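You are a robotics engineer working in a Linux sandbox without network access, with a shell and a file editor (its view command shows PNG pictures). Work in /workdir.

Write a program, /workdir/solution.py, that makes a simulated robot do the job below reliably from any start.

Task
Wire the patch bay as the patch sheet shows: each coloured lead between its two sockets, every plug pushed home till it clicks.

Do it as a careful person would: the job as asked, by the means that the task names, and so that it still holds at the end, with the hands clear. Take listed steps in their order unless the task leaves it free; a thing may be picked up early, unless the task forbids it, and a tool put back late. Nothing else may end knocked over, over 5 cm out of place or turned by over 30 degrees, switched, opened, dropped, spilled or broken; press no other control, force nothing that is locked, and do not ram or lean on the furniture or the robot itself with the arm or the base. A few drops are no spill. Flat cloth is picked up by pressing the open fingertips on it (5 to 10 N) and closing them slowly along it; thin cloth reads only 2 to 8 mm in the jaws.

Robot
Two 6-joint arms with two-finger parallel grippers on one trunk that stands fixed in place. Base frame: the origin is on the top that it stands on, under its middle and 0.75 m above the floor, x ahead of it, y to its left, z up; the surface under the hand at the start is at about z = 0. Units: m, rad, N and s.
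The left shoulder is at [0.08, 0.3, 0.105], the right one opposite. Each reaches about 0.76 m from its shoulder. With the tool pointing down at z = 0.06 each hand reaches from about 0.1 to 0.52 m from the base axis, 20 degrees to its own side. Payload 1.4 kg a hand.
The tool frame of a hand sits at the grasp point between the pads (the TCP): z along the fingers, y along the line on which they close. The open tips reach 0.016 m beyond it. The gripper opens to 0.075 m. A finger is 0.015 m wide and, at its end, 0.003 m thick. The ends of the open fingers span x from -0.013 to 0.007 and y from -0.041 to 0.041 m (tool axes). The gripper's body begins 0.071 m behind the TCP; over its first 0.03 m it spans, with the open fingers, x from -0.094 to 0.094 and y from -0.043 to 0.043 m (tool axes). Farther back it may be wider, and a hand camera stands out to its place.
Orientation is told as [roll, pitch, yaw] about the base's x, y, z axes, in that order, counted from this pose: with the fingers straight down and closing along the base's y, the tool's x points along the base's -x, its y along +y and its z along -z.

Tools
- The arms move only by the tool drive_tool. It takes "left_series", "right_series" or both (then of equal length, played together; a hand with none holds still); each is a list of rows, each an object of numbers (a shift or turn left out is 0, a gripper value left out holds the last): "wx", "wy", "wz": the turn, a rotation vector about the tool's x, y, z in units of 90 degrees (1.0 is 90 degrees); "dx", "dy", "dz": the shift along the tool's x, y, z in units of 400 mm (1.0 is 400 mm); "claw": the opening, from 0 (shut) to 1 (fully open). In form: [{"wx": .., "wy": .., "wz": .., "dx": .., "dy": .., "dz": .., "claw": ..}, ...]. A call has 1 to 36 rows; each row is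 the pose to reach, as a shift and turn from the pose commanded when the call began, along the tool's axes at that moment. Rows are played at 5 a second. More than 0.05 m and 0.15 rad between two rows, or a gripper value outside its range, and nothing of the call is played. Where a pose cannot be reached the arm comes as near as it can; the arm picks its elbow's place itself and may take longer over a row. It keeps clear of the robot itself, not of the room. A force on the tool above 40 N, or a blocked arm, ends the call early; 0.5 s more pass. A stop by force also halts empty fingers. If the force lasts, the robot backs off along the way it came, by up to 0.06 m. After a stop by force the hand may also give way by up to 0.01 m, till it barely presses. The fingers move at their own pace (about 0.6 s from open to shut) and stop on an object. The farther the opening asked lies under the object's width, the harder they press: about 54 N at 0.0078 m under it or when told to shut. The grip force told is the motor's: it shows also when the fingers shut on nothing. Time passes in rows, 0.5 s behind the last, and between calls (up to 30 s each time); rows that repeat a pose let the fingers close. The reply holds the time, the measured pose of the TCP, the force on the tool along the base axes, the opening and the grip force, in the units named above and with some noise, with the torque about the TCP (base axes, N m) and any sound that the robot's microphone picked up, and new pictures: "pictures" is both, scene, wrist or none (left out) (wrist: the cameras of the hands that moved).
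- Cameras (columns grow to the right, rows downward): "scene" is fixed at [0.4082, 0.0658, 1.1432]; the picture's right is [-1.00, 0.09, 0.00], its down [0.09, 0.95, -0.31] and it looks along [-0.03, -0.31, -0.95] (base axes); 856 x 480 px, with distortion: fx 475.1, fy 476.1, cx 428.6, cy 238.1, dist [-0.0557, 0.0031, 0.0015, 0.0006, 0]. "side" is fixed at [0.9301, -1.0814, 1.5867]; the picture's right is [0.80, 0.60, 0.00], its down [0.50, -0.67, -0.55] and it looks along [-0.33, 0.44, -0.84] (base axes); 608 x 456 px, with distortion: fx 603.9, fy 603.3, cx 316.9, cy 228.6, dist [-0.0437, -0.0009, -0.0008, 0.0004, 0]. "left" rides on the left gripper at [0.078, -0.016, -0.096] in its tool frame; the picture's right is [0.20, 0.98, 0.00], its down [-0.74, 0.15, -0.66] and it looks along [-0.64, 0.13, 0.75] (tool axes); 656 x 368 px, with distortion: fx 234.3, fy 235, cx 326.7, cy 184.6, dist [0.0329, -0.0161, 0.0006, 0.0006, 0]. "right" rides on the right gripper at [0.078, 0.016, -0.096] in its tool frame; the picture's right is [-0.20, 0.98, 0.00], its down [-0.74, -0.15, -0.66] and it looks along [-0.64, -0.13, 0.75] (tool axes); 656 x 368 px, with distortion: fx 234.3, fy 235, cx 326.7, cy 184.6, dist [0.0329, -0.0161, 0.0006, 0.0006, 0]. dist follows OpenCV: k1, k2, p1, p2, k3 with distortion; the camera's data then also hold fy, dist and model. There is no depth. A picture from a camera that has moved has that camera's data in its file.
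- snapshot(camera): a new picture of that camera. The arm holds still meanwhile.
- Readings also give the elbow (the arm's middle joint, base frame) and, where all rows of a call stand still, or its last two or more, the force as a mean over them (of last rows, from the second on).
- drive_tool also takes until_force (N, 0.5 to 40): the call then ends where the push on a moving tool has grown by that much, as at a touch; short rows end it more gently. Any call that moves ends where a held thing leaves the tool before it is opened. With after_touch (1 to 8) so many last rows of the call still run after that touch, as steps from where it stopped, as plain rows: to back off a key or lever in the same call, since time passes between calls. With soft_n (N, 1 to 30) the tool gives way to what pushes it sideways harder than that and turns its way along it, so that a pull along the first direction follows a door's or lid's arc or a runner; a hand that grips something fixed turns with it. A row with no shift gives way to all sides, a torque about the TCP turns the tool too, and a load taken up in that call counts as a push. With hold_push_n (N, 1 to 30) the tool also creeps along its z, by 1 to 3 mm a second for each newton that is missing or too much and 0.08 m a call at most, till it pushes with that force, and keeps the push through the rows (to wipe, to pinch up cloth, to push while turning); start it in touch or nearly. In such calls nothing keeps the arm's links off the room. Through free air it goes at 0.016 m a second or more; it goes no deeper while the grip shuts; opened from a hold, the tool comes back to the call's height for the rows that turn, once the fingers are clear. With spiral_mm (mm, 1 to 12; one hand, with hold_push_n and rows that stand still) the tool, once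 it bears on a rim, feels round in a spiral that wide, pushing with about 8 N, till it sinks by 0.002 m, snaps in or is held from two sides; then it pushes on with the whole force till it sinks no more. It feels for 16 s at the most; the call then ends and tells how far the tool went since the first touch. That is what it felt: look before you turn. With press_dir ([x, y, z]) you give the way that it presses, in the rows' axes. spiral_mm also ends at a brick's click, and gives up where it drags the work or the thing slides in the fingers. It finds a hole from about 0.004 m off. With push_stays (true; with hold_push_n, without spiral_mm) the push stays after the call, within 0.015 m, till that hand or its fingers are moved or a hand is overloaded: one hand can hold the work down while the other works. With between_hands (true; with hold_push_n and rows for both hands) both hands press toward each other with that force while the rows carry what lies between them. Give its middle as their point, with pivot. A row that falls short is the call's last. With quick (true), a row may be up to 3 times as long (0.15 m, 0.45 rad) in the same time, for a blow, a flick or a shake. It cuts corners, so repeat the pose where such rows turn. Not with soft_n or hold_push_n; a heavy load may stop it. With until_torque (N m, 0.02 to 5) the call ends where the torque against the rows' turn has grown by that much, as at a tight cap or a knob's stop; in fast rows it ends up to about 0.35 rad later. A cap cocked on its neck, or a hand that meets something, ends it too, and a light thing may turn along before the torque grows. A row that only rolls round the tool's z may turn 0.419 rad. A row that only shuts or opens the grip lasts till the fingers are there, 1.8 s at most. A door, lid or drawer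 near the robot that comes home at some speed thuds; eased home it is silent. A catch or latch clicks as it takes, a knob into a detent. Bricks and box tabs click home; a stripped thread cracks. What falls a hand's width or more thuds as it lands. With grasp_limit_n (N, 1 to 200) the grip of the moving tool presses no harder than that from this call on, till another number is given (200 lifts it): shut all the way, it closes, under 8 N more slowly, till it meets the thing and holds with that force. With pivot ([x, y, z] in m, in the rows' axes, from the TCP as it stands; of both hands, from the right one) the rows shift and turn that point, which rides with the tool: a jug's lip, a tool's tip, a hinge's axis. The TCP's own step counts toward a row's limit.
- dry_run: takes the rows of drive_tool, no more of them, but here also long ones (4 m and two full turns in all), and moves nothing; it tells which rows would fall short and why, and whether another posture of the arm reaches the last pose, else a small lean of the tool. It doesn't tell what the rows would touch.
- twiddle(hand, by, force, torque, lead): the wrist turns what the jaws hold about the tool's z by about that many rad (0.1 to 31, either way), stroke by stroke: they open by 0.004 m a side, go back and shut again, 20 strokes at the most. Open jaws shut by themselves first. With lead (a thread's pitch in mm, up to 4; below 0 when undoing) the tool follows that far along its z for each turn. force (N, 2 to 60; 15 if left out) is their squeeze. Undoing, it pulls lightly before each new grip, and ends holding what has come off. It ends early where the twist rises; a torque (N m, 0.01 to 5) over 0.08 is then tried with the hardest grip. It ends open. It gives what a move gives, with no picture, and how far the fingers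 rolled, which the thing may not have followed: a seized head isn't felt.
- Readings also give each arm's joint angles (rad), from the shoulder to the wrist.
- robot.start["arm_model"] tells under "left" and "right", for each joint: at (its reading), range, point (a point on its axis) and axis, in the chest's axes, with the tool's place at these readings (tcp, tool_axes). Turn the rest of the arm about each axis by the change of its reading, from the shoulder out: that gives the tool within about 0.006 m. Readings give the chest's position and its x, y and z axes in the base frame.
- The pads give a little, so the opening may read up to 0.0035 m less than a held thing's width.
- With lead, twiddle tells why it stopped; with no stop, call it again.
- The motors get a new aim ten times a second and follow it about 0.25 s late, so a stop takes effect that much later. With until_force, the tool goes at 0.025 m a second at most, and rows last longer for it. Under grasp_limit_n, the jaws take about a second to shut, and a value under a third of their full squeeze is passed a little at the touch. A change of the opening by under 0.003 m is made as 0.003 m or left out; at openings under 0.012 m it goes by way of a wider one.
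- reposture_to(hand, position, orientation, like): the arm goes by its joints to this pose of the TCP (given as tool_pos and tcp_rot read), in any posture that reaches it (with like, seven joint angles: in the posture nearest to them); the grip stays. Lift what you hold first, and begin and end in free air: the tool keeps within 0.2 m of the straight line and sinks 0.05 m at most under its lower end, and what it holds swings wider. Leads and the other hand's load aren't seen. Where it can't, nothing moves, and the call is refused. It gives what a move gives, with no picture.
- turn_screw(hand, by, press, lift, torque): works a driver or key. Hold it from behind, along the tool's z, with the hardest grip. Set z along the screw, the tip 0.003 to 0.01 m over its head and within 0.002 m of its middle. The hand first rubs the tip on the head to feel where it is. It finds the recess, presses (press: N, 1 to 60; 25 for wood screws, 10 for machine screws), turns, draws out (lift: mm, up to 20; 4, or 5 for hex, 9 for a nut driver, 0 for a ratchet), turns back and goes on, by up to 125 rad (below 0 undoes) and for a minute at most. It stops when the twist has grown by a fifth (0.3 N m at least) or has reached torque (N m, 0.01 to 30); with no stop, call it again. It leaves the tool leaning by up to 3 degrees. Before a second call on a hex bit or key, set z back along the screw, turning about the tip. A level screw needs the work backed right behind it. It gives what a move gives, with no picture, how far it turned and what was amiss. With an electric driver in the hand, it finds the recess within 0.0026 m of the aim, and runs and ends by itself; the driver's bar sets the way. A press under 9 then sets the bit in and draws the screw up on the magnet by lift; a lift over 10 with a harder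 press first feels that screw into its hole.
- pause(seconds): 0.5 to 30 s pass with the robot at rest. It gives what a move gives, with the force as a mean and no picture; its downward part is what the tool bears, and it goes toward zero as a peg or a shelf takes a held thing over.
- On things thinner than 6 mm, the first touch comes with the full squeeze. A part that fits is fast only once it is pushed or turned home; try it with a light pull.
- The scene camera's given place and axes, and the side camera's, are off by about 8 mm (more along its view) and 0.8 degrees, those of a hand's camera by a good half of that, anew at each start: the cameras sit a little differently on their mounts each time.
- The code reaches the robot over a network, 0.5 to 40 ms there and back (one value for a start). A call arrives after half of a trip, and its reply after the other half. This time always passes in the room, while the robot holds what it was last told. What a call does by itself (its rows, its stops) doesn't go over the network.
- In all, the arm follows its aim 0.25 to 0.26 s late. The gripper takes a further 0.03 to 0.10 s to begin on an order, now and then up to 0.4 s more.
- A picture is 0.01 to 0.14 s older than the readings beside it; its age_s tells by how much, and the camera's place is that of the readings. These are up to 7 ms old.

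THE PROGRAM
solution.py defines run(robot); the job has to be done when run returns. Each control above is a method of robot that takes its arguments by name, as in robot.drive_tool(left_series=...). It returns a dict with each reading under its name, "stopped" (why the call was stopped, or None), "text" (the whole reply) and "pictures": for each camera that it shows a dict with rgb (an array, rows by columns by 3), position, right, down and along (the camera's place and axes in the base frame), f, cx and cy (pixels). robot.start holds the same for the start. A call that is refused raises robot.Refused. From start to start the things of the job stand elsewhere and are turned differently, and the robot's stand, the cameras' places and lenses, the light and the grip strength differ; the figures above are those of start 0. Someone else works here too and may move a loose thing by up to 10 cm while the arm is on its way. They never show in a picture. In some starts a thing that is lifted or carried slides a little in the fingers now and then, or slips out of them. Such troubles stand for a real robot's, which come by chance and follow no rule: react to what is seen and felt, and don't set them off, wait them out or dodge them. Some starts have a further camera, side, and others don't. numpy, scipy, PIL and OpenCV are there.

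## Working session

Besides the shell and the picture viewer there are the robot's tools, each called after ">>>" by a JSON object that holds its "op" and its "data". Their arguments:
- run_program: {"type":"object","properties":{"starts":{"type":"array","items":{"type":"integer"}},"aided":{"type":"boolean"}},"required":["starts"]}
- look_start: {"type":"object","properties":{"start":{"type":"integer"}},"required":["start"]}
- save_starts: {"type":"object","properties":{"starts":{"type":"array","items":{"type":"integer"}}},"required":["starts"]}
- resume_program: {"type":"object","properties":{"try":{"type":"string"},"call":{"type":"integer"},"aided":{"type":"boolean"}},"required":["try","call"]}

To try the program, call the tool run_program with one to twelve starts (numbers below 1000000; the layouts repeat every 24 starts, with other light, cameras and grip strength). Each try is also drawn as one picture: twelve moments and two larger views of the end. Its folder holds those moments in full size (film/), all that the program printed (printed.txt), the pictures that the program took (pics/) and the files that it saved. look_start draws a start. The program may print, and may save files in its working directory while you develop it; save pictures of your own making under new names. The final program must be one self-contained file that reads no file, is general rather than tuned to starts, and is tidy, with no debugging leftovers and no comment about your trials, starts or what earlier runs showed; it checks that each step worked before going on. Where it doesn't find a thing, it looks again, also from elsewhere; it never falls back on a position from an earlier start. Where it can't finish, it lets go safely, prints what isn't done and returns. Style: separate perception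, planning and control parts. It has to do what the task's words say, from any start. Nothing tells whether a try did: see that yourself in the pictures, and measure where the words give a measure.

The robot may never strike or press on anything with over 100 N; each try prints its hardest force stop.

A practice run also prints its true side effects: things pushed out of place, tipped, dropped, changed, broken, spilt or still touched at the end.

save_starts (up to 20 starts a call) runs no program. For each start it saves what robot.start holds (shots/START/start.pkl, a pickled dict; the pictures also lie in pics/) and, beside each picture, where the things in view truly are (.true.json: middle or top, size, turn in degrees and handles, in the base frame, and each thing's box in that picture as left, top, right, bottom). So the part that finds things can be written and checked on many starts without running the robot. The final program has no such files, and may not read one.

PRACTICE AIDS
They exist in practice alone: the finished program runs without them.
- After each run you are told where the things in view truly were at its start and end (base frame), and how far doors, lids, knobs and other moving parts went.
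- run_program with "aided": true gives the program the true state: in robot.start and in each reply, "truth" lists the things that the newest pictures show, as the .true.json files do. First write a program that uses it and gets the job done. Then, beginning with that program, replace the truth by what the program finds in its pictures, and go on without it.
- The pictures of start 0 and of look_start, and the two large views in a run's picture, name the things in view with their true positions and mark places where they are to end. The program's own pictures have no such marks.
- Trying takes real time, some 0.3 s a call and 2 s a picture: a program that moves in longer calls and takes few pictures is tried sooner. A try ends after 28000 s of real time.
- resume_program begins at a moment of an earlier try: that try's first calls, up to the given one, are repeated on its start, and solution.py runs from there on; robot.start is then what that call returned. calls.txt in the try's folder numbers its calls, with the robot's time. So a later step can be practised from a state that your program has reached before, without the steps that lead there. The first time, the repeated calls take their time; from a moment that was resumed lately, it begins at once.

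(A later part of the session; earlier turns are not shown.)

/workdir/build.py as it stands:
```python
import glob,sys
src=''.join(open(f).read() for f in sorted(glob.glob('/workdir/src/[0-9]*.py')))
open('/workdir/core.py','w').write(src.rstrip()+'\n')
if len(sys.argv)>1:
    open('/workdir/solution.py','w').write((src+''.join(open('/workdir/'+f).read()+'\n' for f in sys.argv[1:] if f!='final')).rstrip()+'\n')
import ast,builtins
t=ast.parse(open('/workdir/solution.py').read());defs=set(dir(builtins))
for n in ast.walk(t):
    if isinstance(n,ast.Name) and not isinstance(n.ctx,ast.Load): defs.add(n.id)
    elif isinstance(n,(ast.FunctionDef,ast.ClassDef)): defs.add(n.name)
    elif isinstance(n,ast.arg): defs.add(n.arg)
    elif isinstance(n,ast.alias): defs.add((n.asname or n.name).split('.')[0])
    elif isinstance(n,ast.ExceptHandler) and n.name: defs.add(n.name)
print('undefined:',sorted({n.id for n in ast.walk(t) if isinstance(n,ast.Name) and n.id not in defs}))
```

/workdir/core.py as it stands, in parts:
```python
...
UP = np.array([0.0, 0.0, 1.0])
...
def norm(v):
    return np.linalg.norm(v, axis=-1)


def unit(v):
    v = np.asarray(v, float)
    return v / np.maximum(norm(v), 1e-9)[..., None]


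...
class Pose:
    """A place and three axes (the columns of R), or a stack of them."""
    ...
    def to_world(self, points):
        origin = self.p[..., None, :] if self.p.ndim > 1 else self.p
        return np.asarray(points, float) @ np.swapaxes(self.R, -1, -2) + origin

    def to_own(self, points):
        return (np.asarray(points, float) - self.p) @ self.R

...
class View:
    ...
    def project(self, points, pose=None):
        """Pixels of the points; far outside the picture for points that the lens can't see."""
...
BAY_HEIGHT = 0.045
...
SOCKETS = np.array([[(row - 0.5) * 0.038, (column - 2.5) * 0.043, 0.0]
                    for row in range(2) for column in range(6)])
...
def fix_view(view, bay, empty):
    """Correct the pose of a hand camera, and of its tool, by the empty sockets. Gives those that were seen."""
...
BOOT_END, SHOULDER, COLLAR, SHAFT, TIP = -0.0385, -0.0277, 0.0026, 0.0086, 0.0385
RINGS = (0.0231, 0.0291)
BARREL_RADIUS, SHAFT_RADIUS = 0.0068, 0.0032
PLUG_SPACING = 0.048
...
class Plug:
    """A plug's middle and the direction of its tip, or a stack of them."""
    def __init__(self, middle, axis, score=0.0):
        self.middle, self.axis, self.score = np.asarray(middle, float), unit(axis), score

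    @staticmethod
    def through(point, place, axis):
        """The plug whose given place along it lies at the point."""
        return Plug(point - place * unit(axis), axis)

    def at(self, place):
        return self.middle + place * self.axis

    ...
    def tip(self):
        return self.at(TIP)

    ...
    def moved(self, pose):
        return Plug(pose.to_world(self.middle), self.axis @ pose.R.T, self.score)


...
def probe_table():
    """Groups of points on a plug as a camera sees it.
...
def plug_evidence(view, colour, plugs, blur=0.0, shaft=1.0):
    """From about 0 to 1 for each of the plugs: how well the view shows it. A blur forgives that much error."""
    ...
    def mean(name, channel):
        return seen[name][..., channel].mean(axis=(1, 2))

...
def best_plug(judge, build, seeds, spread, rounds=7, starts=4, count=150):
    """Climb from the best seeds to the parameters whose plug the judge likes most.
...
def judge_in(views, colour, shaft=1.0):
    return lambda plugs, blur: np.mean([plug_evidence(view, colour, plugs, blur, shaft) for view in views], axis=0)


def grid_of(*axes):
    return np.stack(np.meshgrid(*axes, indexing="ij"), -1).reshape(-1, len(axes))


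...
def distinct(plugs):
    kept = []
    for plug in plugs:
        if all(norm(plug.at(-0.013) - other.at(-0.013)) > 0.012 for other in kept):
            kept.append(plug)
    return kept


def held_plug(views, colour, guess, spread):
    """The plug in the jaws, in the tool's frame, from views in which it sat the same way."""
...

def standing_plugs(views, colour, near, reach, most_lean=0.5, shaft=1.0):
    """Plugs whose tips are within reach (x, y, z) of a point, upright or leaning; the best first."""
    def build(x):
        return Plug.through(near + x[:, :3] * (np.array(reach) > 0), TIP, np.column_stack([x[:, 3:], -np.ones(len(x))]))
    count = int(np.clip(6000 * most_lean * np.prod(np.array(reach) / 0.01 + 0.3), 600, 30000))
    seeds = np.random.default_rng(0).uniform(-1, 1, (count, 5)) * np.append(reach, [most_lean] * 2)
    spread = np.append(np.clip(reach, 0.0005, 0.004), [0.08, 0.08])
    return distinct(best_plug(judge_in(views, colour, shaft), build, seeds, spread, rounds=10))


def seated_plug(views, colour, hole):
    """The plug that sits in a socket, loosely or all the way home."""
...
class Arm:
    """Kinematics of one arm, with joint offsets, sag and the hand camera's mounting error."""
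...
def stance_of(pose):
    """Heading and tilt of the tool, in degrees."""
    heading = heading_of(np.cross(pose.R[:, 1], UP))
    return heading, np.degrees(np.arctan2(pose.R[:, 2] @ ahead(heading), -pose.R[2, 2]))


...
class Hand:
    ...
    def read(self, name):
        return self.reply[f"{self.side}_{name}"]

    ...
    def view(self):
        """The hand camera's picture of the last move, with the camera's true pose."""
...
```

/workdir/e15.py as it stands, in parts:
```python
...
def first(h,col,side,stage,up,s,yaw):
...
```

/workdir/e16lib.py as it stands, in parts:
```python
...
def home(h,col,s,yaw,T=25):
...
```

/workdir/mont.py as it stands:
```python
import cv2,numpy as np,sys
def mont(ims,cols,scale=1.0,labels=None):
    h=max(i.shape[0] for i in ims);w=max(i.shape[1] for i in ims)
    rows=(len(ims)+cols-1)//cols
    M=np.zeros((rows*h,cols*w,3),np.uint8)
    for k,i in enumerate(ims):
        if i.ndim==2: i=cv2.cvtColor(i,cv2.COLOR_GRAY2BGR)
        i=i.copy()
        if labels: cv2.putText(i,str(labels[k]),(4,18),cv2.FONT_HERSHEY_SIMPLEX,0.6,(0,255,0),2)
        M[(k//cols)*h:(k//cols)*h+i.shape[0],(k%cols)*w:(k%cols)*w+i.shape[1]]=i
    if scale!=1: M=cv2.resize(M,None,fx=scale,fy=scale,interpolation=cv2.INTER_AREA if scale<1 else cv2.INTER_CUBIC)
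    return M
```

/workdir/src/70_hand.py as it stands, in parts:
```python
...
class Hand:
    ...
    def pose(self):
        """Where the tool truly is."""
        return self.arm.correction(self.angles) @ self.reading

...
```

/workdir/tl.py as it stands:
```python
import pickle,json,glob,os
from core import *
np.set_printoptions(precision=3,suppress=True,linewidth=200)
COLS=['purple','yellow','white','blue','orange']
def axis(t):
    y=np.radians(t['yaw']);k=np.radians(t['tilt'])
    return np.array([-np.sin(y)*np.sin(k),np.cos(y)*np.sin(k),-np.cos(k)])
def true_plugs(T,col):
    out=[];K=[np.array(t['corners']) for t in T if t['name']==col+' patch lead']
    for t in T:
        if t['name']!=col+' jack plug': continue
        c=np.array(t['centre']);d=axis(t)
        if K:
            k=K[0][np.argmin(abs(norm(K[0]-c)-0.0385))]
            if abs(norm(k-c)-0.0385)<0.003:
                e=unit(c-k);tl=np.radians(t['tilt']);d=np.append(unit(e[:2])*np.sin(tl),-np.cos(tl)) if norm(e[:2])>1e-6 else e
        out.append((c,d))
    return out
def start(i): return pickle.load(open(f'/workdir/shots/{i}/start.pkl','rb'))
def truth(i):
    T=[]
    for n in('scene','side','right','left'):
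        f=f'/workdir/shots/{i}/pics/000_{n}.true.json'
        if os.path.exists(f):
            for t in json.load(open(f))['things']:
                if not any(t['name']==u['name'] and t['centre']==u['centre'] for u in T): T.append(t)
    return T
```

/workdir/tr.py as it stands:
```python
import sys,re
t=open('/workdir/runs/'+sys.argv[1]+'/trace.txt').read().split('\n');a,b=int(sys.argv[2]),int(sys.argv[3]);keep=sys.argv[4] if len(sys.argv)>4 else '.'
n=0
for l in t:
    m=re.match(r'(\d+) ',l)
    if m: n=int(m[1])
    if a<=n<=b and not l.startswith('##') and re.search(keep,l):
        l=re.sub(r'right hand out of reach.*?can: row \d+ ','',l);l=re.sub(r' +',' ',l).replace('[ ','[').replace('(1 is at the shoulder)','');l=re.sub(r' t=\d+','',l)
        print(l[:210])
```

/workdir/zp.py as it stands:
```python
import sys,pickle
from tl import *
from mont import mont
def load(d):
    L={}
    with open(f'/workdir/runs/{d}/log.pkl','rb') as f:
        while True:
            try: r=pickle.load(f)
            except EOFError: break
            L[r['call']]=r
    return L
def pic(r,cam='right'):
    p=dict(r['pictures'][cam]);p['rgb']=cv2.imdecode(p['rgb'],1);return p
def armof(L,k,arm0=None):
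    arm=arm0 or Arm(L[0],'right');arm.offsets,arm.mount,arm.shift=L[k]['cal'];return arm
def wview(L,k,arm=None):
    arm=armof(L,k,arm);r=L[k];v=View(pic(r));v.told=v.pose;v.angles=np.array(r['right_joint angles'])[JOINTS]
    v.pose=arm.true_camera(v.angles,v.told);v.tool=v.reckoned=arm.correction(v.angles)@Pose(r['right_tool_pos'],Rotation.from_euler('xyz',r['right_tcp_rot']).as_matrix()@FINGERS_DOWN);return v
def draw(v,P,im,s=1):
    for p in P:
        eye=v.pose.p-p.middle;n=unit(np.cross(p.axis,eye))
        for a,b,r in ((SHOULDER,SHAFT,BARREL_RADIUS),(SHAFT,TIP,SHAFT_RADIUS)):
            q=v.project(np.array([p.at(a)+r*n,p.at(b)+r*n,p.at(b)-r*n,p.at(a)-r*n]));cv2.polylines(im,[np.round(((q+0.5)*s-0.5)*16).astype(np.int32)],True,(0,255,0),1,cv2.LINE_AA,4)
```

```bash
cd /workdir; cat > ds.py <<'EOF'
# dataset of upright plugs in logged wrist pictures
from zp import *
import re
def cases(runs):
    out=[]
    for d in runs:
        L=load(d);arm=Arm(L[0],'right')
        bayT=[t for r in L.values() for t in r.get('truth',[]) if t['name']=='patch bay'][0]
        bay=Pose([bayT['centre'][0],bayT['centre'][1],BAY_HEIGHT])
        for k,r in L.items():
            if 'right' not in r['pictures'] or not r.get('truth') or 'cal' not in r: continue
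            tag=r['tag'].split('.')[-1]
            if tag not in('land','align','take_upright'): continue
            v=wview(L,k,arm);v.n=len(fix_view(v,bay,[n for n in range(12) if n not in r['filled']])[0])
            for t in r['truth']:
                if not t['name'].endswith('jack plug'): continue
                c=np.array(t['centre']);own=v.tool.to_own(c)
                px=v.project(c)
                if c[2]<0.05 or norm(c-v.pose.p)>0.19 or not(60<px[0]<600 and 20<px[1]<350): continue
                kind='held' if r['right_width']<0.015 and abs(own[1])<0.006 and norm(own)<0.04 else 'seated' if c[2]<0.0755 and t['tilt']<12 else 'standing' if c[2]<0.085 and t['tilt']<30 else None
                if kind: out.append((d,k,t['name'].split()[0],kind,v,c,t['tilt'],bay))
    return out
EOF
python3 - <<'EOF'
from zp import *
L=load('025_start0');print([t for t in L[25]['truth'] if 'plug' not in t['name']][:4]);print([t for t in L[25]['truth'] if 'plug' in t['name']][:2])
EOF
```

```text
[{'name': 'purple patch lead', 'centre': [0.471, -0.582, 0.0], 'corners': [[0.406, -0.58, 0.007], [0.422, -0.626, 0.007], [0.52, -0.586, -0.007], [0.506, -0.551, -0.003]], 'top_z': 0.007}, {'name': 'yellow patch lead', 'centre': [0.346, -0.536, 0.004], 'corners': [[0.28, -0.537, 0.007], [0.382, -0.57, 0.003], [0.395, -0.54, 0.003], [0.297, -0.492, 0.007]], 'top_z': 0.007}, {'name': 'white patch lead', 'centre': [0.309, -0.18, 0.186], 'corners': [[0.307, -0.148, 0.188], [0.309, -0.225, 0.134], [0.311, -0.225, 0.158], [0.307, -0.148, 0.188]], 'top_z': 0.239}, {'name': 'blue patch lead', 'centre': [0.397, 0.014, 0.004], 'corners': [[0.332, 0.001, 0.007], [0.436, -0.01, 0.003], [0.446, 0.025, 0.003], [0.341, 0.048, 0.007]], 'top_z': 0.007}]
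[{'name': 'purple jack plug', 'centre': [0.386, -0.638, 0.007], 'size': [0.014, 0.014, 0.077], 'yaw': 109.0, 'tilt': 90, 'foot_top_z': [-0.001, 0.015]}, {'name': 'purple jack plug', 'centre': [0.37, -0.593, 0.007], 'size': [0.014, 0.014, 0.077], 'yaw': 109.0, 'tilt': 90, 'foot_top_z': [-0.001, 0.015]}]
```

```bash
cd /workdir; python3 - <<'EOF'
import re
s=open('ds.py').read()
s=s.replace("""        bayT=[t for r in L.values() for t in r.get('truth',[]) if t['name']=='patch bay'][0]
        bay=Pose([bayT['centre'][0],bayT['centre'][1],BAY_HEIGHT])
""","""        bay=Pose([0.290,-0.2405 if int(d.split('start')[1])%24==8 else -0.2905,BAY_HEIGHT])
""")
open('ds.py','w').write(s)
EOF
cat > t18.py <<'EOF'
from ds import *
import core,time,collections
C=cases([f'025_start{i}' for i in (0,2,4,5,8,10)])
print(collections.Counter((c[2],c[3]) for c in C))
base=core.channels_of
def variant(kind):
    def f(view,colour):
        if colour not in view.channels:
            im=base(view,colour).copy()
            g=cv2.GaussianBlur(view.rgb.mean(axis=2,dtype=np.float32),(0,0),0.5)
            if kind=='lin': im[...,0]=1+(g+12)/(cv2.GaussianBlur(g,(0,0),5)+12)
            if kind=='lin10': im[...,0]=1+(g+12)/(cv2.GaussianBlur(g,(0,0),12)+12)
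            if kind=='sqrt': im[...,0]=2*np.sqrt((g+12)/(cv2.GaussianBlur(g,(0,0),12)+12))
            view.channels[colour]=im
        return view.channels[colour]
    return f
rng=np.random.default_rng(1)
for kind in ('log','lin','lin10','sqrt'):
    core.channels_of=variant(kind);E=collections.defaultdict(list);t=time.time()
    for d,k,col,mode,v,c,tilt,bay in C:
        v.channels={}
        if mode=='standing':
            P=standing_plugs([v],col,np.array([c[0],c[1]-0.005,0.041]),(0.02,0.02,0.005),0.45)
            if not P: continue
            p=P[0]
        elif mode=='seated':
            H=bay.to_world(SOCKETS);p=seated_plug([v],col,H[np.argmin(norm(H[:,:2]-c[:2]))])
        else: continue
        e=p.middle-c;a=unit((c-v.pose.p)*[1,1,0])
        E[col,mode].append([e@a*1000,e@np.cross(UP,a)*1000,e[2]*1000,p.lean-tilt,p.score])
    for key,e in E.items():
        e=np.array(e);print(kind,key,len(e),'median',np.median(e,axis=0).round(1),'mad',(1.48*np.median(abs(e-np.median(e,axis=0)),axis=0)).round(2),'worst',abs(e[:,0]).max().round(1))
    print(round(time.time()-t))
EOF
python3 t18.py
```

```text
Counter({('white', 'held'): 48, ('white', 'standing'): 37, ('white', 'seated'): 25, ('blue', 'held'): 19, ('blue', 'standing'): 13, ('blue', 'seated'): 8})
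log ('white', 'standing') 37 median [-3.3 -0.3  0.5 -0.   1.2] mad [2.86 0.38 0.77 1.99 0.07] worst 11.0
log ('white', 'seated') 25 median [-3.3 -0.5  0.4  2.3  1.2] mad [1.26 0.21 0.49 2.84 0.04] worst 34.0
log ('blue', 'standing') 13 median [-0.3  0.2 -1.2  0.1  1.2] mad [0.81 0.78 1.37 0.49 0.03] worst 3.8
log ('blue', 'seated') 8 median [-1.2 -0.2  0.6  4.5  1.1] mad [0.8  0.35 0.97 5.29 0.12] worst 8.6
13
lin ('white', 'standing') 37 median [-3.3 -0.3  0.4 -0.   1.1] mad [2.79 0.41 0.75 1.44 0.09] worst 30.4
lin ('white', 'seated') 25 median [-3.  -0.5  0.6  2.8  1.1] mad [1.63 0.25 0.6  2.32 0.05] worst 29.3
lin ('blue', 'standing') 13 median [-0.5  0.3 -1.   0.1  1.1] mad [1.38 0.73 1.25 0.35 0.02] worst 3.0
lin ('blue', 'seated') 8 median [-1.3 -0.2  0.9  5.6  1. ] mad [0.71 0.38 1.69 2.44 0.1 ] worst 6.2
8
lin10 ('white', 'standing') 37 median [-3.1 -0.3  0.3 -0.1  1.1] mad [2.63 0.38 0.73 1.65 0.09] worst 25.3
lin10 ('white', 'seated') 25 median [-2.9 -0.5  0.5  2.7  1.1] mad [1.7  0.26 0.55 2.48 0.05] worst 22.3
lin10 ('blue', 'standing') 13 median [-0.3  0.2 -1.2  0.   1.2] mad [1.07 0.79 1.42 0.43 0.03] worst 2.8
lin10 ('blue', 'seated') 8 median [-1.1 -0.2  1.   6.3  1.1] mad [1.98 0.4  1.79 1.62 0.09] worst 6.4
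8
sqrt ('white', 'standing') 37 median [-3.2 -0.3  0.5  0.2  1.1] mad [2.59 0.38 0.75 2.08 0.1 ] worst 11.8
sqrt ('white', 'seated') 25 median [-3.1 -0.5  0.5  3.   1.1] mad [1.4  0.2  0.52 3.08 0.05] worst 25.0
sqrt ('blue', 'standing') 13 median [-0.4  0.3 -1.3  0.2  1.2] mad [0.71 0.87 1.47 0.32 0.04] worst 3.5
sqrt ('blue', 'seated') 8 median [-1.2 -0.2  0.9  4.7  1.1] mad [0.96 0.39 1.08 3.43 0.09] worst 7.9
8
```

```bash
cd /workdir; cat > t19.py <<'EOF'
from ds import *
C=cases([f'025_start{i}' for i in (0,2,5)])
ims=[];lab=[]
for d,k,col,mode,v,c,tilt,bay in C:
    if (d[9:],k,mode) not in [('0',25,'standing'),('0',35,'standing'),('0',35,'seated'),('5',47,'standing'),('5',56,'standing'),('0',93,'standing'),('0',93,'seated')]: continue
    if mode=='standing': p=standing_plugs([v],col,np.array([c[0],c[1]-0.005,0.041]),(0.02,0.02,0.005),0.45)[0]
    else: H=bay.to_world(SOCKETS);p=seated_plug([v],col,H[np.argmin(norm(H[:,:2]-c[:2]))])
    s=4;im=cv2.resize((255*(v.rgb[...,::-1]/255.)**0.6).astype(np.uint8),None,fx=s,fy=s,interpolation=cv2.INTER_CUBIC);draw(v,[p],im,s)
    for pl in (COLLAR,)+RINGS+(BOOT_END,):
        q=(v.project(p.at(pl)+unit(v.pose.p-p.middle)*(0.0068 if pl==COLLAR else 0.0032))+0.5)*s;cv2.circle(im,tuple(q.astype(int)),2,(0,0,255),-1)
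    u=((v.project(c)+0.5)*s).astype(int);im=cv2.copyMakeBorder(im,400,400,400,400,0)[u[1]+400-340:u[1]+400+340,u[0]+400-110:u[0]+400+110]
    ims.append(im[::-1,::-1].copy());lab.append(f'{d[9:]}:{k} {(p.middle-c)[0]*1000:.1f}');print(lab[-1],v.n,p.axis,p.tip,tilt)
cv2.imwrite('v/a.png',mont(ims,len(ims),1,lab))
EOF
python3 t19.py
```

```text
0:25 -2.8 6 [ 0.174 -0.226 -0.958] [ 0.315 -0.182  0.046] 17
0:35 -3.4 8 [ 0.063 -0.012 -0.998] [ 0.308 -0.225  0.028] 1
0:35 -5.6 8 [ 0.271 -0.302 -0.914] [ 0.312 -0.181  0.046] 23
0:93 -3.7 5 [ 0.101  0.038 -0.994] [ 0.309 -0.226  0.017] 0
0:93 -1.0 5 [ 0.016 -0.022 -1.   ] [ 0.309 -0.398  0.029] 1
0:93 -0.9 5 [-0.048 -0.296 -0.954] [ 0.319 -0.356  0.046] 17
5:47 -6.9 7 [ 0.266 -0.189 -0.945] [ 0.319 -0.184  0.047] 17
```

View /workdir/v/a.png

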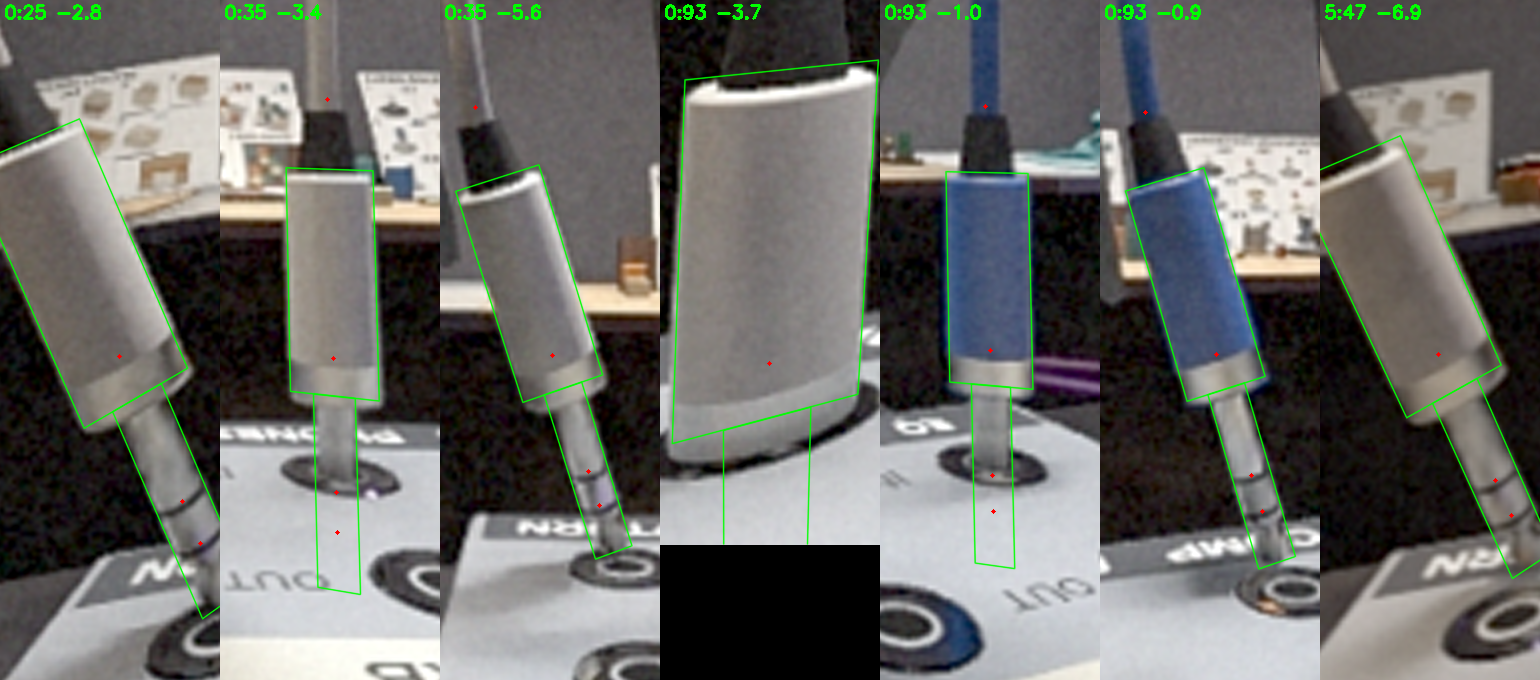

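```bash
cd /workdir; python3 tr.py 025_start2 24 42 | cut -c1-190; echo; python3 tr.py 025_start10 11 40 "take|lying" | cut -c1-230; python3 tr.py 025_start10 130 134 | cut -c1-230
```

```text
24 take.lift p=[346 -47 84] -30/56/0 e=[-0 1 1] w=12.6 
 held th=56 [10.0 -0.5 20.0] 0.92 tip [344.2 -45.9 29.6] lean 0.6 err [0.4 2.7 -0.9] tip [0.8 2.7 -0.9] 1deg n 0 fix [0.0 0.0 0.0] T:[344 -49 69]/1 [359 -2 37]/18
25 take.lift p=[353 -50 382] -35/65/23 e=[0 -0 -2] w=12.6 
 < lift P([10.0 -0.5 20.0] [0.83 0. 0.56] 0.92)
 < take P([10.0 -0.5 20.0] [0.83 0. 0.56] 0.92)
26 bring.land p=[315 -225 387] 6/56/-1 e=[0 1 -3] w=12.6 
27 bring.land p=[314 -226 149] 5/55/-0 e=[-1 -0 -1] w=12.6 
28 bring.land p=[309 -223 111] 6/56/-0 e=[-1 0 -1] w=12.6 
 held th=54 [9.7 0.2 20.0] 0.91 tip [309.4 -223.3 56.7] lean 2.3 err [-1.1 2.0 0.2] tip [-1.0 1.6 0.2] 1deg n 7 fix [0.2 -0.2 0.2] T:[309 -225 95]/2 [320 -171 83]/15
 standing_plugs white [314 -171 83]/15 1.11 err [-6.0 -0.3 0.5] tip [-8.9 -6.7 0.5] 10deg; T:[309 -225 95]/2 [320 -171 83]/15
 < find_standing P([314.0 -171.3 83.5] [0.18 -0.19 -0.96] 1.11)
 < land (P([9.7 0.2 20.0] [0.8 -0.01 0.59] 0.91), P([314.0 -171.3 83.5] [0.18 -0.19 -0.96] 1.11))
29 seat.align p=[309 -224 105] 6/53/-1 e=[-2 -0 -2] w=12.6 
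 held th=53 [9.9 -0.1 19.9] 0.93 tip [307.4 -223.1 51.0] lean 0.4 err [-1.8 2.0 0.5] tip [-4.3 1.6 0.4] 4deg n 8 fix [0.1 0.9 0.1] T:[309 -225 89]/4 [318 -169 82]/18
30 seat.align p=[311 -224 105] 5/53/-0 e=[-1 0 -1] w=12.6 
 held th=53 [9.9 -0.0 20.0] 0.92 tip [309.8 -223.1 50.3] lean 0.7 err [-1.6 1.9 -0.2] tip [-3.8 1.7 -0.2] 3deg n 8 fix [-0.1 0.7 0.2] T:[311 -225 89]/4 [320 -170 82]/17
31 seat.align p=[311 -223 104] 5/53/-0 e=[-0 1 0] w=12.6 
 held th=52 [10.0 -0.1 19.9] 0.91 tip [309.8 -222.7 49.6] lean 1.4 err [-2.2 2.3 0.1] tip [-3.9 2.1 0.0] 3deg n 8 fix [-0.1 0.8 0.1] T:[311 -225 88]/4 [319 -170 82]/17
32 seat.align p=[311 -224 105] 5/54/-0 e=[1 1 1] w=12.6 
 held th=51 [10.2 -0.1 19.9] 0.90 tip [310.6 -223.4 50.6] lean 2.2 err [-1.9 2.3 0.0] tip [-3.1 2.4 -0.0] 2deg n 8 fix [0.1 0.9 0.3] T:[311 -226 89]/4 [320 -170 82]/16
33 seat.align p=[311 -225 100] 5/51/-1 e=[-0 0 -2] w=12.6 
 held th=51 [10.3 -0.2 19.8] 0.93 tip [307.8 -224.5 45.4] lean 0.3 err [-2.1 1.7 -0.1] tip [1.8 1.8 -0.3] 6deg n 10 fix [0.1 0.9 0.1] T:[310 -226 84]/6 [321 -169 82]/19
 < align (P([10.3 -0.2 19.8] [0.78 0. 0.63] 0.93), 0.0004)
34 bring.seat p=[311 -224 97] 5/51/-1 e=[7 3 12] w=12.6 
35 bring.seat p=[312 -224 95] 5/52/-0 e=[9 4 12] w=12.6 
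36 bring.seat p=[311 -225 105] 5/51/-0 e=[0 -0 -2] w=12.6 
37 seat.align p=[312 -224 105] 5/51/-0 e=[-1 -1 -2] w=12.6 
 held th=51 [10.5 0.1 19.4] 1.02 tip [308.5 -223.7 50.8] lean 0.5 err [-2.2 1.4 0.3] tip [2.2 1.7 0.0] 6deg n 8 fix [0.0 0.2 0.1] T:[311 -225 89]/7 [322 -170 82]/17
38 seat.align p=[315 -223 104] 5/51/-0 e=[-1 -1 -2] w=12.6 
 held th=51 [10.5 0.2 19.2] 1.02 tip [310.9 -222.8 49.5] lean 0.5 err [-2.8 1.4 -0.0] tip [1.5 1.6 -0.3] 7deg n 8 fix [0.1 0.6 0.1] T:[314 -224 88]/7 [323 -169 82]/18
 < align (P([10.5 0.2 19.2] [0.78 -0. 0.63] 1.02), 0.0045)
39 bring.seat p=[314 -224 95] 6/50/-1 e=[4 1 6] w=12.6 
40 bring.seat p=[313 -223 90] 6/51/-1 e=[5 2 9] w=12.6 
41 bring.seat p=[313 -224 87] 6/50/-1 e=[14 5 21] w=12.6 
42 bring.seat p=[312 -225 86] 6/51/-1 e=[23 7 34] w=12.3 

 lying_plugs white [205 98 7]/90 0.89 err [13.7 179.7 -0.2] tip [12.5 194.0 -0.2] 22deg; [257 32 7]/90 0.84 err [66.4 113.7 -0.2] tip [31.9 79.4 -0.2] 78deg; T:[186 -129 7]/90 [191 -82 7]/90
15 take.find_lead p=[240 66 106] -15/0/1 e=[2 0 1] w=75.2 
16 take.find_lead p=[239 66 106] -15/0/0 e=[1 0 1] w=75.2 
 lying_plugs white [188 -87 7]/90 1.09 err [-3.2 -5.0 -0.2] tip [-2.9 -3.4 -0.2] 2deg; T:[186 -129 7]/90 [191 -82 7]/90
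17 take.find_lead p=[219 -84 103] 15/-0/-0 e=[1 2 -2] w=75.2 
18 take.find_lead p=[219 -84 103] 15/-0/-0 e=[1 1 -2] w=75.2 
 lying_plugs white [189 -85 7]/90 1.07 err [-1.5 -2.8 -0.2] tip [-1.5 -2.5 -0.2] 0deg; [185 -133 7]/90 1.05 err [-1.5 -3.6 -0.2] tip [-1.6 -4.8 -0.2] 2deg; T:[186 -129 7]/90 [191 -82 7]/90
19 take.pinch p=[199 -133 68] 177/-34/-0 e=[-0 0 1] w=28.8 
20 take.pinch p=[199 -133 29] 177/-34/-0 e=[-0 0 0] w=28.8 
 lying_plugs white [184 -131 7]/90 1.06 err [-1.8 -1.9 -0.2] tip [-1.9 -3.8 -0.2] 3deg; T:[186 -129 7]/90 [191 -82 7]/90
21 take.pinch p=[200 -132 29] 7/-11/-0 e=[0 -1 0] w=28.8 
 lying_plugs white [184 -132 7]/90 0.93 err [-2.2 -2.9 -0.2] tip [-2.2 -2.8 -0.2] 0deg; T:[186 -129 7]/90 [191 -82 7]/90
22 take.pinch p=[199 -134 29] -14/-3/-0 e=[0 -0 1] w=28.8 
 lying_plugs white [185 -131 7]/90 0.94 err [-1.5 -2.3 -0.2] tip [-1.5 -2.8 -0.2] 1deg; T:[186 -129 7]/90 [191 -82 7]/90
23 take.pinch p=[206 -156 25] -98/-34/8 e=[3 -1 2] w=28.8 (row 16: joint 6 at its end ; short by 0.006 m and 0.105 rad)
24 take.pinch p=[206 -156 25] -98/-35/8 e=[3 -1 2] w=0.0 
25 take.pinch p=[205 -156 25] -98/-34/8 e=[3 -1 2] w=28.0 
 lying_plugs white [215 -88 7]/90 1.06 err [24.0 -5.7 -0.2] tip [24.0 -5.1 -0.2] 1deg; T:[186 -129 7]/90 [191 -82 7]/90
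28 take.find_lead p=[214 -86 110] 15/0/0 e=[-1 -4 5] w=74.8 
29 take.find_lead p=[214 -86 110] 15/0/0 e=[-1 -4 5] w=74.8 
 lying_plugs white [184 -133 7]/90 1.05 err [-1.7 -3.8 -0.2] tip [-1.7 -4.3 -0.2] 1deg; [189 -85 7]/90 1.05 err [-1.7 -2.9 -0.2] tip [-1.7 -3.3 -0.2] 1deg; T:[186 -129 7]/90 [191 -82 7]/90
30 take.pinch p=[203 -134 70] 176/-34/-0 e=[4 -0 4] w=28.8 
31 take.pinch p=[202 -135 31] 176/-34/-0 e=[3 -2 3] w=28.8 
 lying_plugs white [183 -129 7]/90 1.09 err [-2.5 -0.5 -0.2] tip [-2.5 -0.5 -0.2] 0deg; T:[186 -129 7]/90 [191 -82 7]/90
32 take.pinch p=[199 -137 29] -154/-32/11 e=[2 -3 0] w=28.8 (row 5: the arm would meet the robot's body; short by 0.005 m and 0.087 rad)
 lying_plugs white [184 -131 7]/90 0.90 err [-2.0 -1.8 -0.2] tip [-2.1 -3.9 -0.2] 3deg; T:[186 -129 7]/90 [191 -82 7]/90
33 take.pinch p=[199 -137 29] -154/-32/11 e=[2 -3 0] w=28.8 (row 1: the arm would meet the robot's body; short by 0.005 m and 0.07 rad)
34 take.pinch p=[199 -137 29] -153/-32/11 e=[2 -3 0] w=0.0 
35 take.pinch p=[199 -137 29] -153/-32/11 e=[2 -4 0] w=28.0 
 lying_plugs white [210 -134 7]/90 1.04 err [24.0 -5.1 -0.2] tip [24.0 -4.9 -0.2] 0deg; [215 -87 7]/90 0.96 err [23.8 -4.5 -0.2] tip [23.1 -8.8 -0.2] 6deg; T:[186 -129 7]/90 [191 -82 7]/90
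38 take.find_lead p=[256 -121 247] -180/-25/-3 e=[1 -5 1] w=75.2 (row 10: joint 4, 6 at its end ; short by 0.005 m and 0.14 rad)
39 take.find_lead p=[256 -121 247] -180/-25/-3 e=[1 -5 1] w=75.2 
 lying_plugs white [189 -83 7]/90 1.07 err [-2.2 -0.7 -0.2] tip [-2.3 -2.9 -0.2] 3deg; [184 -131 7]/90 1.06 err [-1.7 -1.7 -0.2] tip [-1.8 -3.7 -0.2] 3deg; T:[186 -129 7]/90 [191 -82 7]/90
40 take.pinch p=[254 -97 248] -177/-25/-2 e=[1 -4 2] w=28.4 (row 12: joint 4, 6 at its end ; short by 0.005 m and 0.122 rad)
130 bring.seat p=[306 -399 83] -18/61/2 e=[-3 -2 3] w=24.4 
 < seat 0.0190
131 bring.back_off p=[277 -391 86] -19/60/2 e=[-7 -1 -4] w=24.4 
132 bring.take_upright p=[281 -373 93] -12/59/-5 e=[-5 -3 -3] w=31.6 (row 2: the arm would meet the robot's body; short by 0.015 m and 0.052 rad)
 standing_plugs blue [320 -349 78]/20 1.17 err [0.3 0.1 -4.3] tip [-15.9 -8.4 -4.3] 28deg; T:[308 -398 69]/2 [320 -349 82]/20
 < find_standing P([320.3 -348.9 77.7] [-0.1 -0.33 -0.94] 1.17)
133 bring.take_upright p=[317 -347 89] -5/50/-14 e=[-7 -3 -3] w=31.6 
134 bring.take_upright p=[324 -345 92] -5/50/-14 e=[-6 -4 -4] w=31.6 
```

```bash
cd /workdir; python3 - <<'EOF'
s=open('src/30_plugs.py').read()
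old=s[s.index('def standing_plugs'):]
new='''def standing_plugs(views, colour, near, reach, holes):
    """Plugs that stand on the bay, or loosely in one of the holes, within reach of a point; the best first."""
    def build(x):
        plugs = Plug.through(near * [1, 1, 0] + x[:, :3] + BAY_HEIGHT * UP, TIP, np.column_stack([x[:, 3:], -np.ones(len(x))]))
        in_hole = norm(plugs.tip[:, None, :2] - holes[:, :2]).min(axis=1, initial=1.0) < 0.005
        plugs.doubt = 0.02 * np.square((x[:, 2] - np.where(in_hole, np.clip(x[:, 2], -0.01, 0.0), 0.0)) / 0.002)
        return plugs
    count = int(np.clip(2500 * (reach / 0.01) ** 2, 2000, 24000))
    seeds = np.random.default_rng(0).uniform([-reach, -reach, -0.002, -0.5, -0.5], [reach, reach, 0.002, 0.5, 0.5], (count, 5))
    sunk = [np.append((hole - near)[:2], [-0.009, *lean]) for hole in holes if norm((hole - near)[:2]) < 1.4 * reach
            for lean in grid_of([-0.1, 0.0, 0.1], [-0.1, 0.0, 0.1])]
    seeds = np.vstack([seeds, *sunk])
    return distinct(best_plug(judge_in(views, colour), build, seeds, np.array([0.004, 0.004, 0.002, 0.08, 0.08]), rounds=10))


def seated_plug(views, colour, hole):
    """The plug that sits in a socket, loosely or all the way home."""
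    def build(x):
        plugs = Plug.through(hole + x[:, :3] * [1, 1, 0], SHAFT + abs(x[:, 2:3]), np.column_stack([x[:, 3:], -np.ones(len(x))]))
        wobble = np.interp(abs(x[:, 2]), [0.012, 0.018], [0.03, 0.12])
        plugs.doubt = 0.02 * (np.square(norm(x[:, :2]) / 0.002) + np.square(norm(x[:, 3:]) / wobble) + np.maximum(abs(x[:, 2]) / 0.022, 1) ** 8 - 1)
        return plugs
    seeds = np.random.default_rng(0).uniform([-0.002, -0.002, 0, -0.12, -0.12], [0.002, 0.002, 0.022, 0.12, 0.12], (900, 5))
    return best_plug(judge_in(views, colour, 0.0), build, seeds, np.array([0.001, 0.001, 0.003, 0.04, 0.04]), starts=2)[0]


'''
s=s.replace(old,new)
s=s.replace("""        self.middle, self.axis, self.score = np.asarray(middle, float), unit(axis), score
""","""        self.middle, self.axis, self.score = np.asarray(middle, float), unit(axis), score
        self.doubt = 0.0
""")
s=s.replace("""    return lambda plugs, blur: np.mean([plug_evidence(view, colour, plugs, blur, shaft) for view in views], axis=0)
""","""    return lambda plugs, blur: np.mean([plug_evidence(view, colour, plugs, blur, shaft) for view in views], axis=0) - plugs.doubt
""")
open('src/30_plugs.py','w').write(s)
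EOF
python3 build.py; cat > t18.py <<'EOF'
from ds import *
import core,time,collections,sys
C=cases([f'025_start{i}' for i in (0,2,4,5,8,10)])
def evaluate(label):
    E=collections.defaultdict(list);t=time.time();rng=np.random.default_rng(1)
    for d,k,col,mode,v,c,tilt,bay in C:
        H=bay.to_world(SOCKETS)
        if mode=='standing':
            P=standing_plugs([v],col,np.array([c[0],c[1]-0.005,0.041]),0.02,H)
            if not P: continue
            p=P[0]
        elif mode=='seated':
            h=H[np.argmin(norm(H[:,:2]-c[:2]))]
            if norm(h[:2]-c[:2])>0.007: continue
            p=seated_plug([v],col,h)
        else:
            own=v.tool.to_own(c);th=np.radians(stance_of(v.tool)[1]+rng.normal()*2)
            if tilt>8: continue
            p=held_plug([v],col,Plug(own*[1,0,1]+rng.normal(size=3)*[0.002,0,0.002],[np.sin(th),0,np.cos(th)]),0.004).moved(v.tool)
        e=p.middle-c;a=unit((c-v.pose.p)*[1,1,0])
        E[col,mode].append([e@a*1000,e@np.cross(UP,a)*1000,e[2]*1000,p.lean-tilt,p.score,np.degrees(p.axis@a)])
    for key,e in sorted(E.items()):
        e=np.array(e);print(label,*key,len(e),'median',np.median(e,axis=0).round(1),'mad',(1.48*np.median(abs(e-np.median(e,axis=0)),axis=0)).round(1),'worst',abs(e[:,0]).max().round(1))
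if __name__=='__main__':
  for r in (0.0068,0.0070,0.0072):
    core.BARREL_RADIUS=r;core.PROBES={name: np.array(points, float) for name, points in core.probe_table().items()};evaluate(r)
EOF
python3 t18.py
```

```text
undefined: []
0.0068 blue held 16 median [ 0.3 -0.  -0.6  0.3  1.  -1.1] mad [1.4 0.8 0.6 0.7 0.  1.6] worst 2.4
0.0068 blue seated 8 median [-0.2 -0.1  0.6  0.4  1.1  0.2] mad [0.8 0.4 0.4 1.4 0.1 0.4] worst 1.4
0.0068 blue standing 13 median [-0.3  0.5 -1.   0.1  1.2 -1.6] mad [1.  1.  1.1 0.5 0.  3.5] worst 4.1
0.0068 white held 46 median [-0.6 -0.6  0.1 -0.3  1.   0.5] mad [0.7 0.3 0.4 2.3 0.1 1.4] worst 5.3
0.0068 white seated 24 median [-0.6 -0.5 -0.  -0.1  1.2  0.2] mad [0.6 0.2 0.4 0.6 0.  0.4] worst 2.7
0.0068 white standing 37 median [-3.  -0.3  0.2 -0.4  1.2  3.1] mad [2.2 0.4 0.7 1.3 0.1 6.3] worst 17.5
0.007 blue held 16 median [ 0.3  0.  -0.6  0.2  1.  -0.4] mad [1.4 0.8 0.6 0.7 0.  1.5] worst 2.3
0.007 blue seated 8 median [ 0.3 -0.2  0.5  0.2  1.1 -0. ] mad [0.8 0.4 0.4 1.1 0.1 0.3] worst 1.4
0.007 blue standing 13 median [ 0.2  0.3 -1.2  0.2  1.2 -3. ] mad [0.5 0.8 1.4 0.4 0.  2.2] worst 3.1
0.007 white held 46 median [-0.3 -0.6  0.1 -0.7  1.   0.5] mad [1.  0.4 0.3 1.8 0.1 1.4] worst 7.1
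0.007 white seated 24 median [-0.3 -0.5 -0.1 -0.4  1.2  0. ] mad [0.8 0.2 0.3 0.5 0.  0.3] worst 1.8
0.007 white standing 37 median [-1.7 -0.3  0.2 -0.6  1.2  2. ] mad [1.1 0.3 0.5 0.9 0.1 6.2] worst 23.1
0.0072 blue held 16 median [ 0.5 -0.  -0.6  0.2  1.  -1. ] mad [1.5 0.8 0.6 0.6 0.1 1.4] worst 2.2
0.0072 blue seated 8 median [ 0.2 -0.2  0.5  0.1  1.1  0. ] mad [0.6 0.4 0.5 0.9 0.1 0.8] worst 1.8
0.0072 blue standing 13 median [ 0.6  0.3 -1.4  0.2  1.2 -3.6] mad [0.7 0.8 1.5 0.5 0.  1.7] worst 2.1
0.0072 white held 46 median [-0.4 -0.5  0.1 -0.4  1.   0.1] mad [1.3 0.4 0.3 1.5 0.1 1.5] worst 4.7
0.0072 white seated 24 median [-0.  -0.5 -0.1 -0.5  1.2 -0.1] mad [0.7 0.3 0.2 0.4 0.  0.3] worst 1.0
0.0072 white standing 37 median [-0.8 -0.3  0.  -0.7  1.2  0.4] mad [0.8 0.3 0.4 1.  0.1 5.1] worst 13.4
```

```bash
cd /workdir; sed -i 's/BARREL_RADIUS, SHAFT_RADIUS = 0.0068, 0.0032/BARREL_RADIUS, SHAFT_RADIUS = 0.0072, 0.0032/' src/30_plugs.py; python3 build.py; cat > t20.py <<'EOF'
from ds import *
import core
C=cases([f'025_start{i}' for i in (0,2,4,5,8,10)])
F=[]
for d,k,col,mode,v,c,tilt,bay in C:
    if mode!='standing': continue
    H=bay.to_world(SOCKETS);P=standing_plugs([v],col,np.array([c[0],c[1]-0.005,0.041]),0.02,H);p=P[0]
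    if norm(p.middle-c)>0.003: print(d,k,col,v.n,(p.middle-c)*1000,round(p.lean),tilt,round(p.score,2),p.tip,c,round(norm(c-v.pose.p),3),[(round(q.score,2),round(norm(q.middle-c)*1000)) for q in P[1:]])
    else: F.append((v,col,p))
def total():
    core.PROBES={name: np.array(points, float) for name, points in core.probe_table().items()}
    return np.mean([plug_evidence(v,col,Plug(p.middle[None],p.axis[None]))[0] for v,col,p in F])
for n in ('SHOULDER','COLLAR','SHAFT','SHAFT_RADIUS','BARREL_RADIUS'):
    o=getattr(core,n);R=[]
    for dlt in (-0.0008,-0.0004,-0.0002,0,0.0002,0.0004,0.0008): setattr(core,n,o+dlt);R.append(total())
    setattr(core,n,o);print(n,o,np.array(R))
EOF
python3 t20.py
```

```text
undefined: []
025_start2 28 white 7 [-4.047 -1.892  0.148] 14 15 1.11 [ 0.321 -0.181  0.046] [ 0.32  -0.171  0.083] 0.164 []
025_start2 32 white 8 [-2.84  -1.31   0.461] 16 16 1.1 [ 0.322 -0.181  0.045] [ 0.32  -0.17   0.082] 0.163 []
025_start2 38 white 8 [-3.05  -2.046  0.796] 14 18 1.16 [ 0.322 -0.18   0.045] [ 0.323 -0.169  0.082] 0.164 []
025_start2 47 white 8 [-11.712  -7.313   9.74 ] 36 13 0.79 [ 0.214 -0.091  0.045] [ 0.21  -0.1    0.066] 0.107 []
025_start2 48 white 9 [10.75   3.29  -3.261] 28 17 0.94 [ 0.278 -0.19   0.045] [ 0.284 -0.199  0.082] 0.151 [(0.84, 40), (0.81, 18)]
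025_start2 50 white 11 [-2.935 -0.733  0.785] 16 16 1.02 [ 0.293 -0.205  0.046] [ 0.294 -0.215  0.082] 0.159 []
025_start2 50 white 11 [ 18.936 -21.988  -1.701] 24 11 0.9 [ 0.265 -0.207  0.046] [ 0.258 -0.194  0.083] 0.127 []
025_start4 60 white 7 [ 4.105 -1.696 -6.353] 35 14 0.79 [ 0.357 -0.193  0.045] [ 0.332 -0.184  0.083] 0.166 [(0.7, 12)]
025_start4 63 white 10 [ 4.032  0.404 -2.536] 31 27 0.9 [ 0.344 -0.186  0.044] [ 0.321 -0.193  0.08 ] 0.183 [(0.89, 17), (0.76, 24)]
025_start5 105 blue 0 [-1.925  1.575 -2.021] 15 14 1.2 [ 0.324 -0.361  0.044] [ 0.328 -0.353  0.083] 0.146 []
025_start10 132 blue 0 [ 1.054  0.087 -4.385] 20 20 1.1 [ 0.317 -0.362  0.042] [ 0.32  -0.349  0.082] 0.162 []
SHOULDER -0.0277 [1.196 1.22  1.226 1.228 1.224 1.213 1.129]
COLLAR 0.0026 [1.199 1.222 1.226 1.228 1.225 1.218 1.199]
SHAFT 0.0086 [1.198 1.214 1.223 1.228 1.229 1.23  1.225]
SHAFT_RADIUS 0.0032 [1.194 1.22  1.226 1.228 1.224 1.216 1.178]
BARREL_RADIUS 0.0072 [1.135 1.205 1.222 1.228 1.222 1.207 1.163]
```

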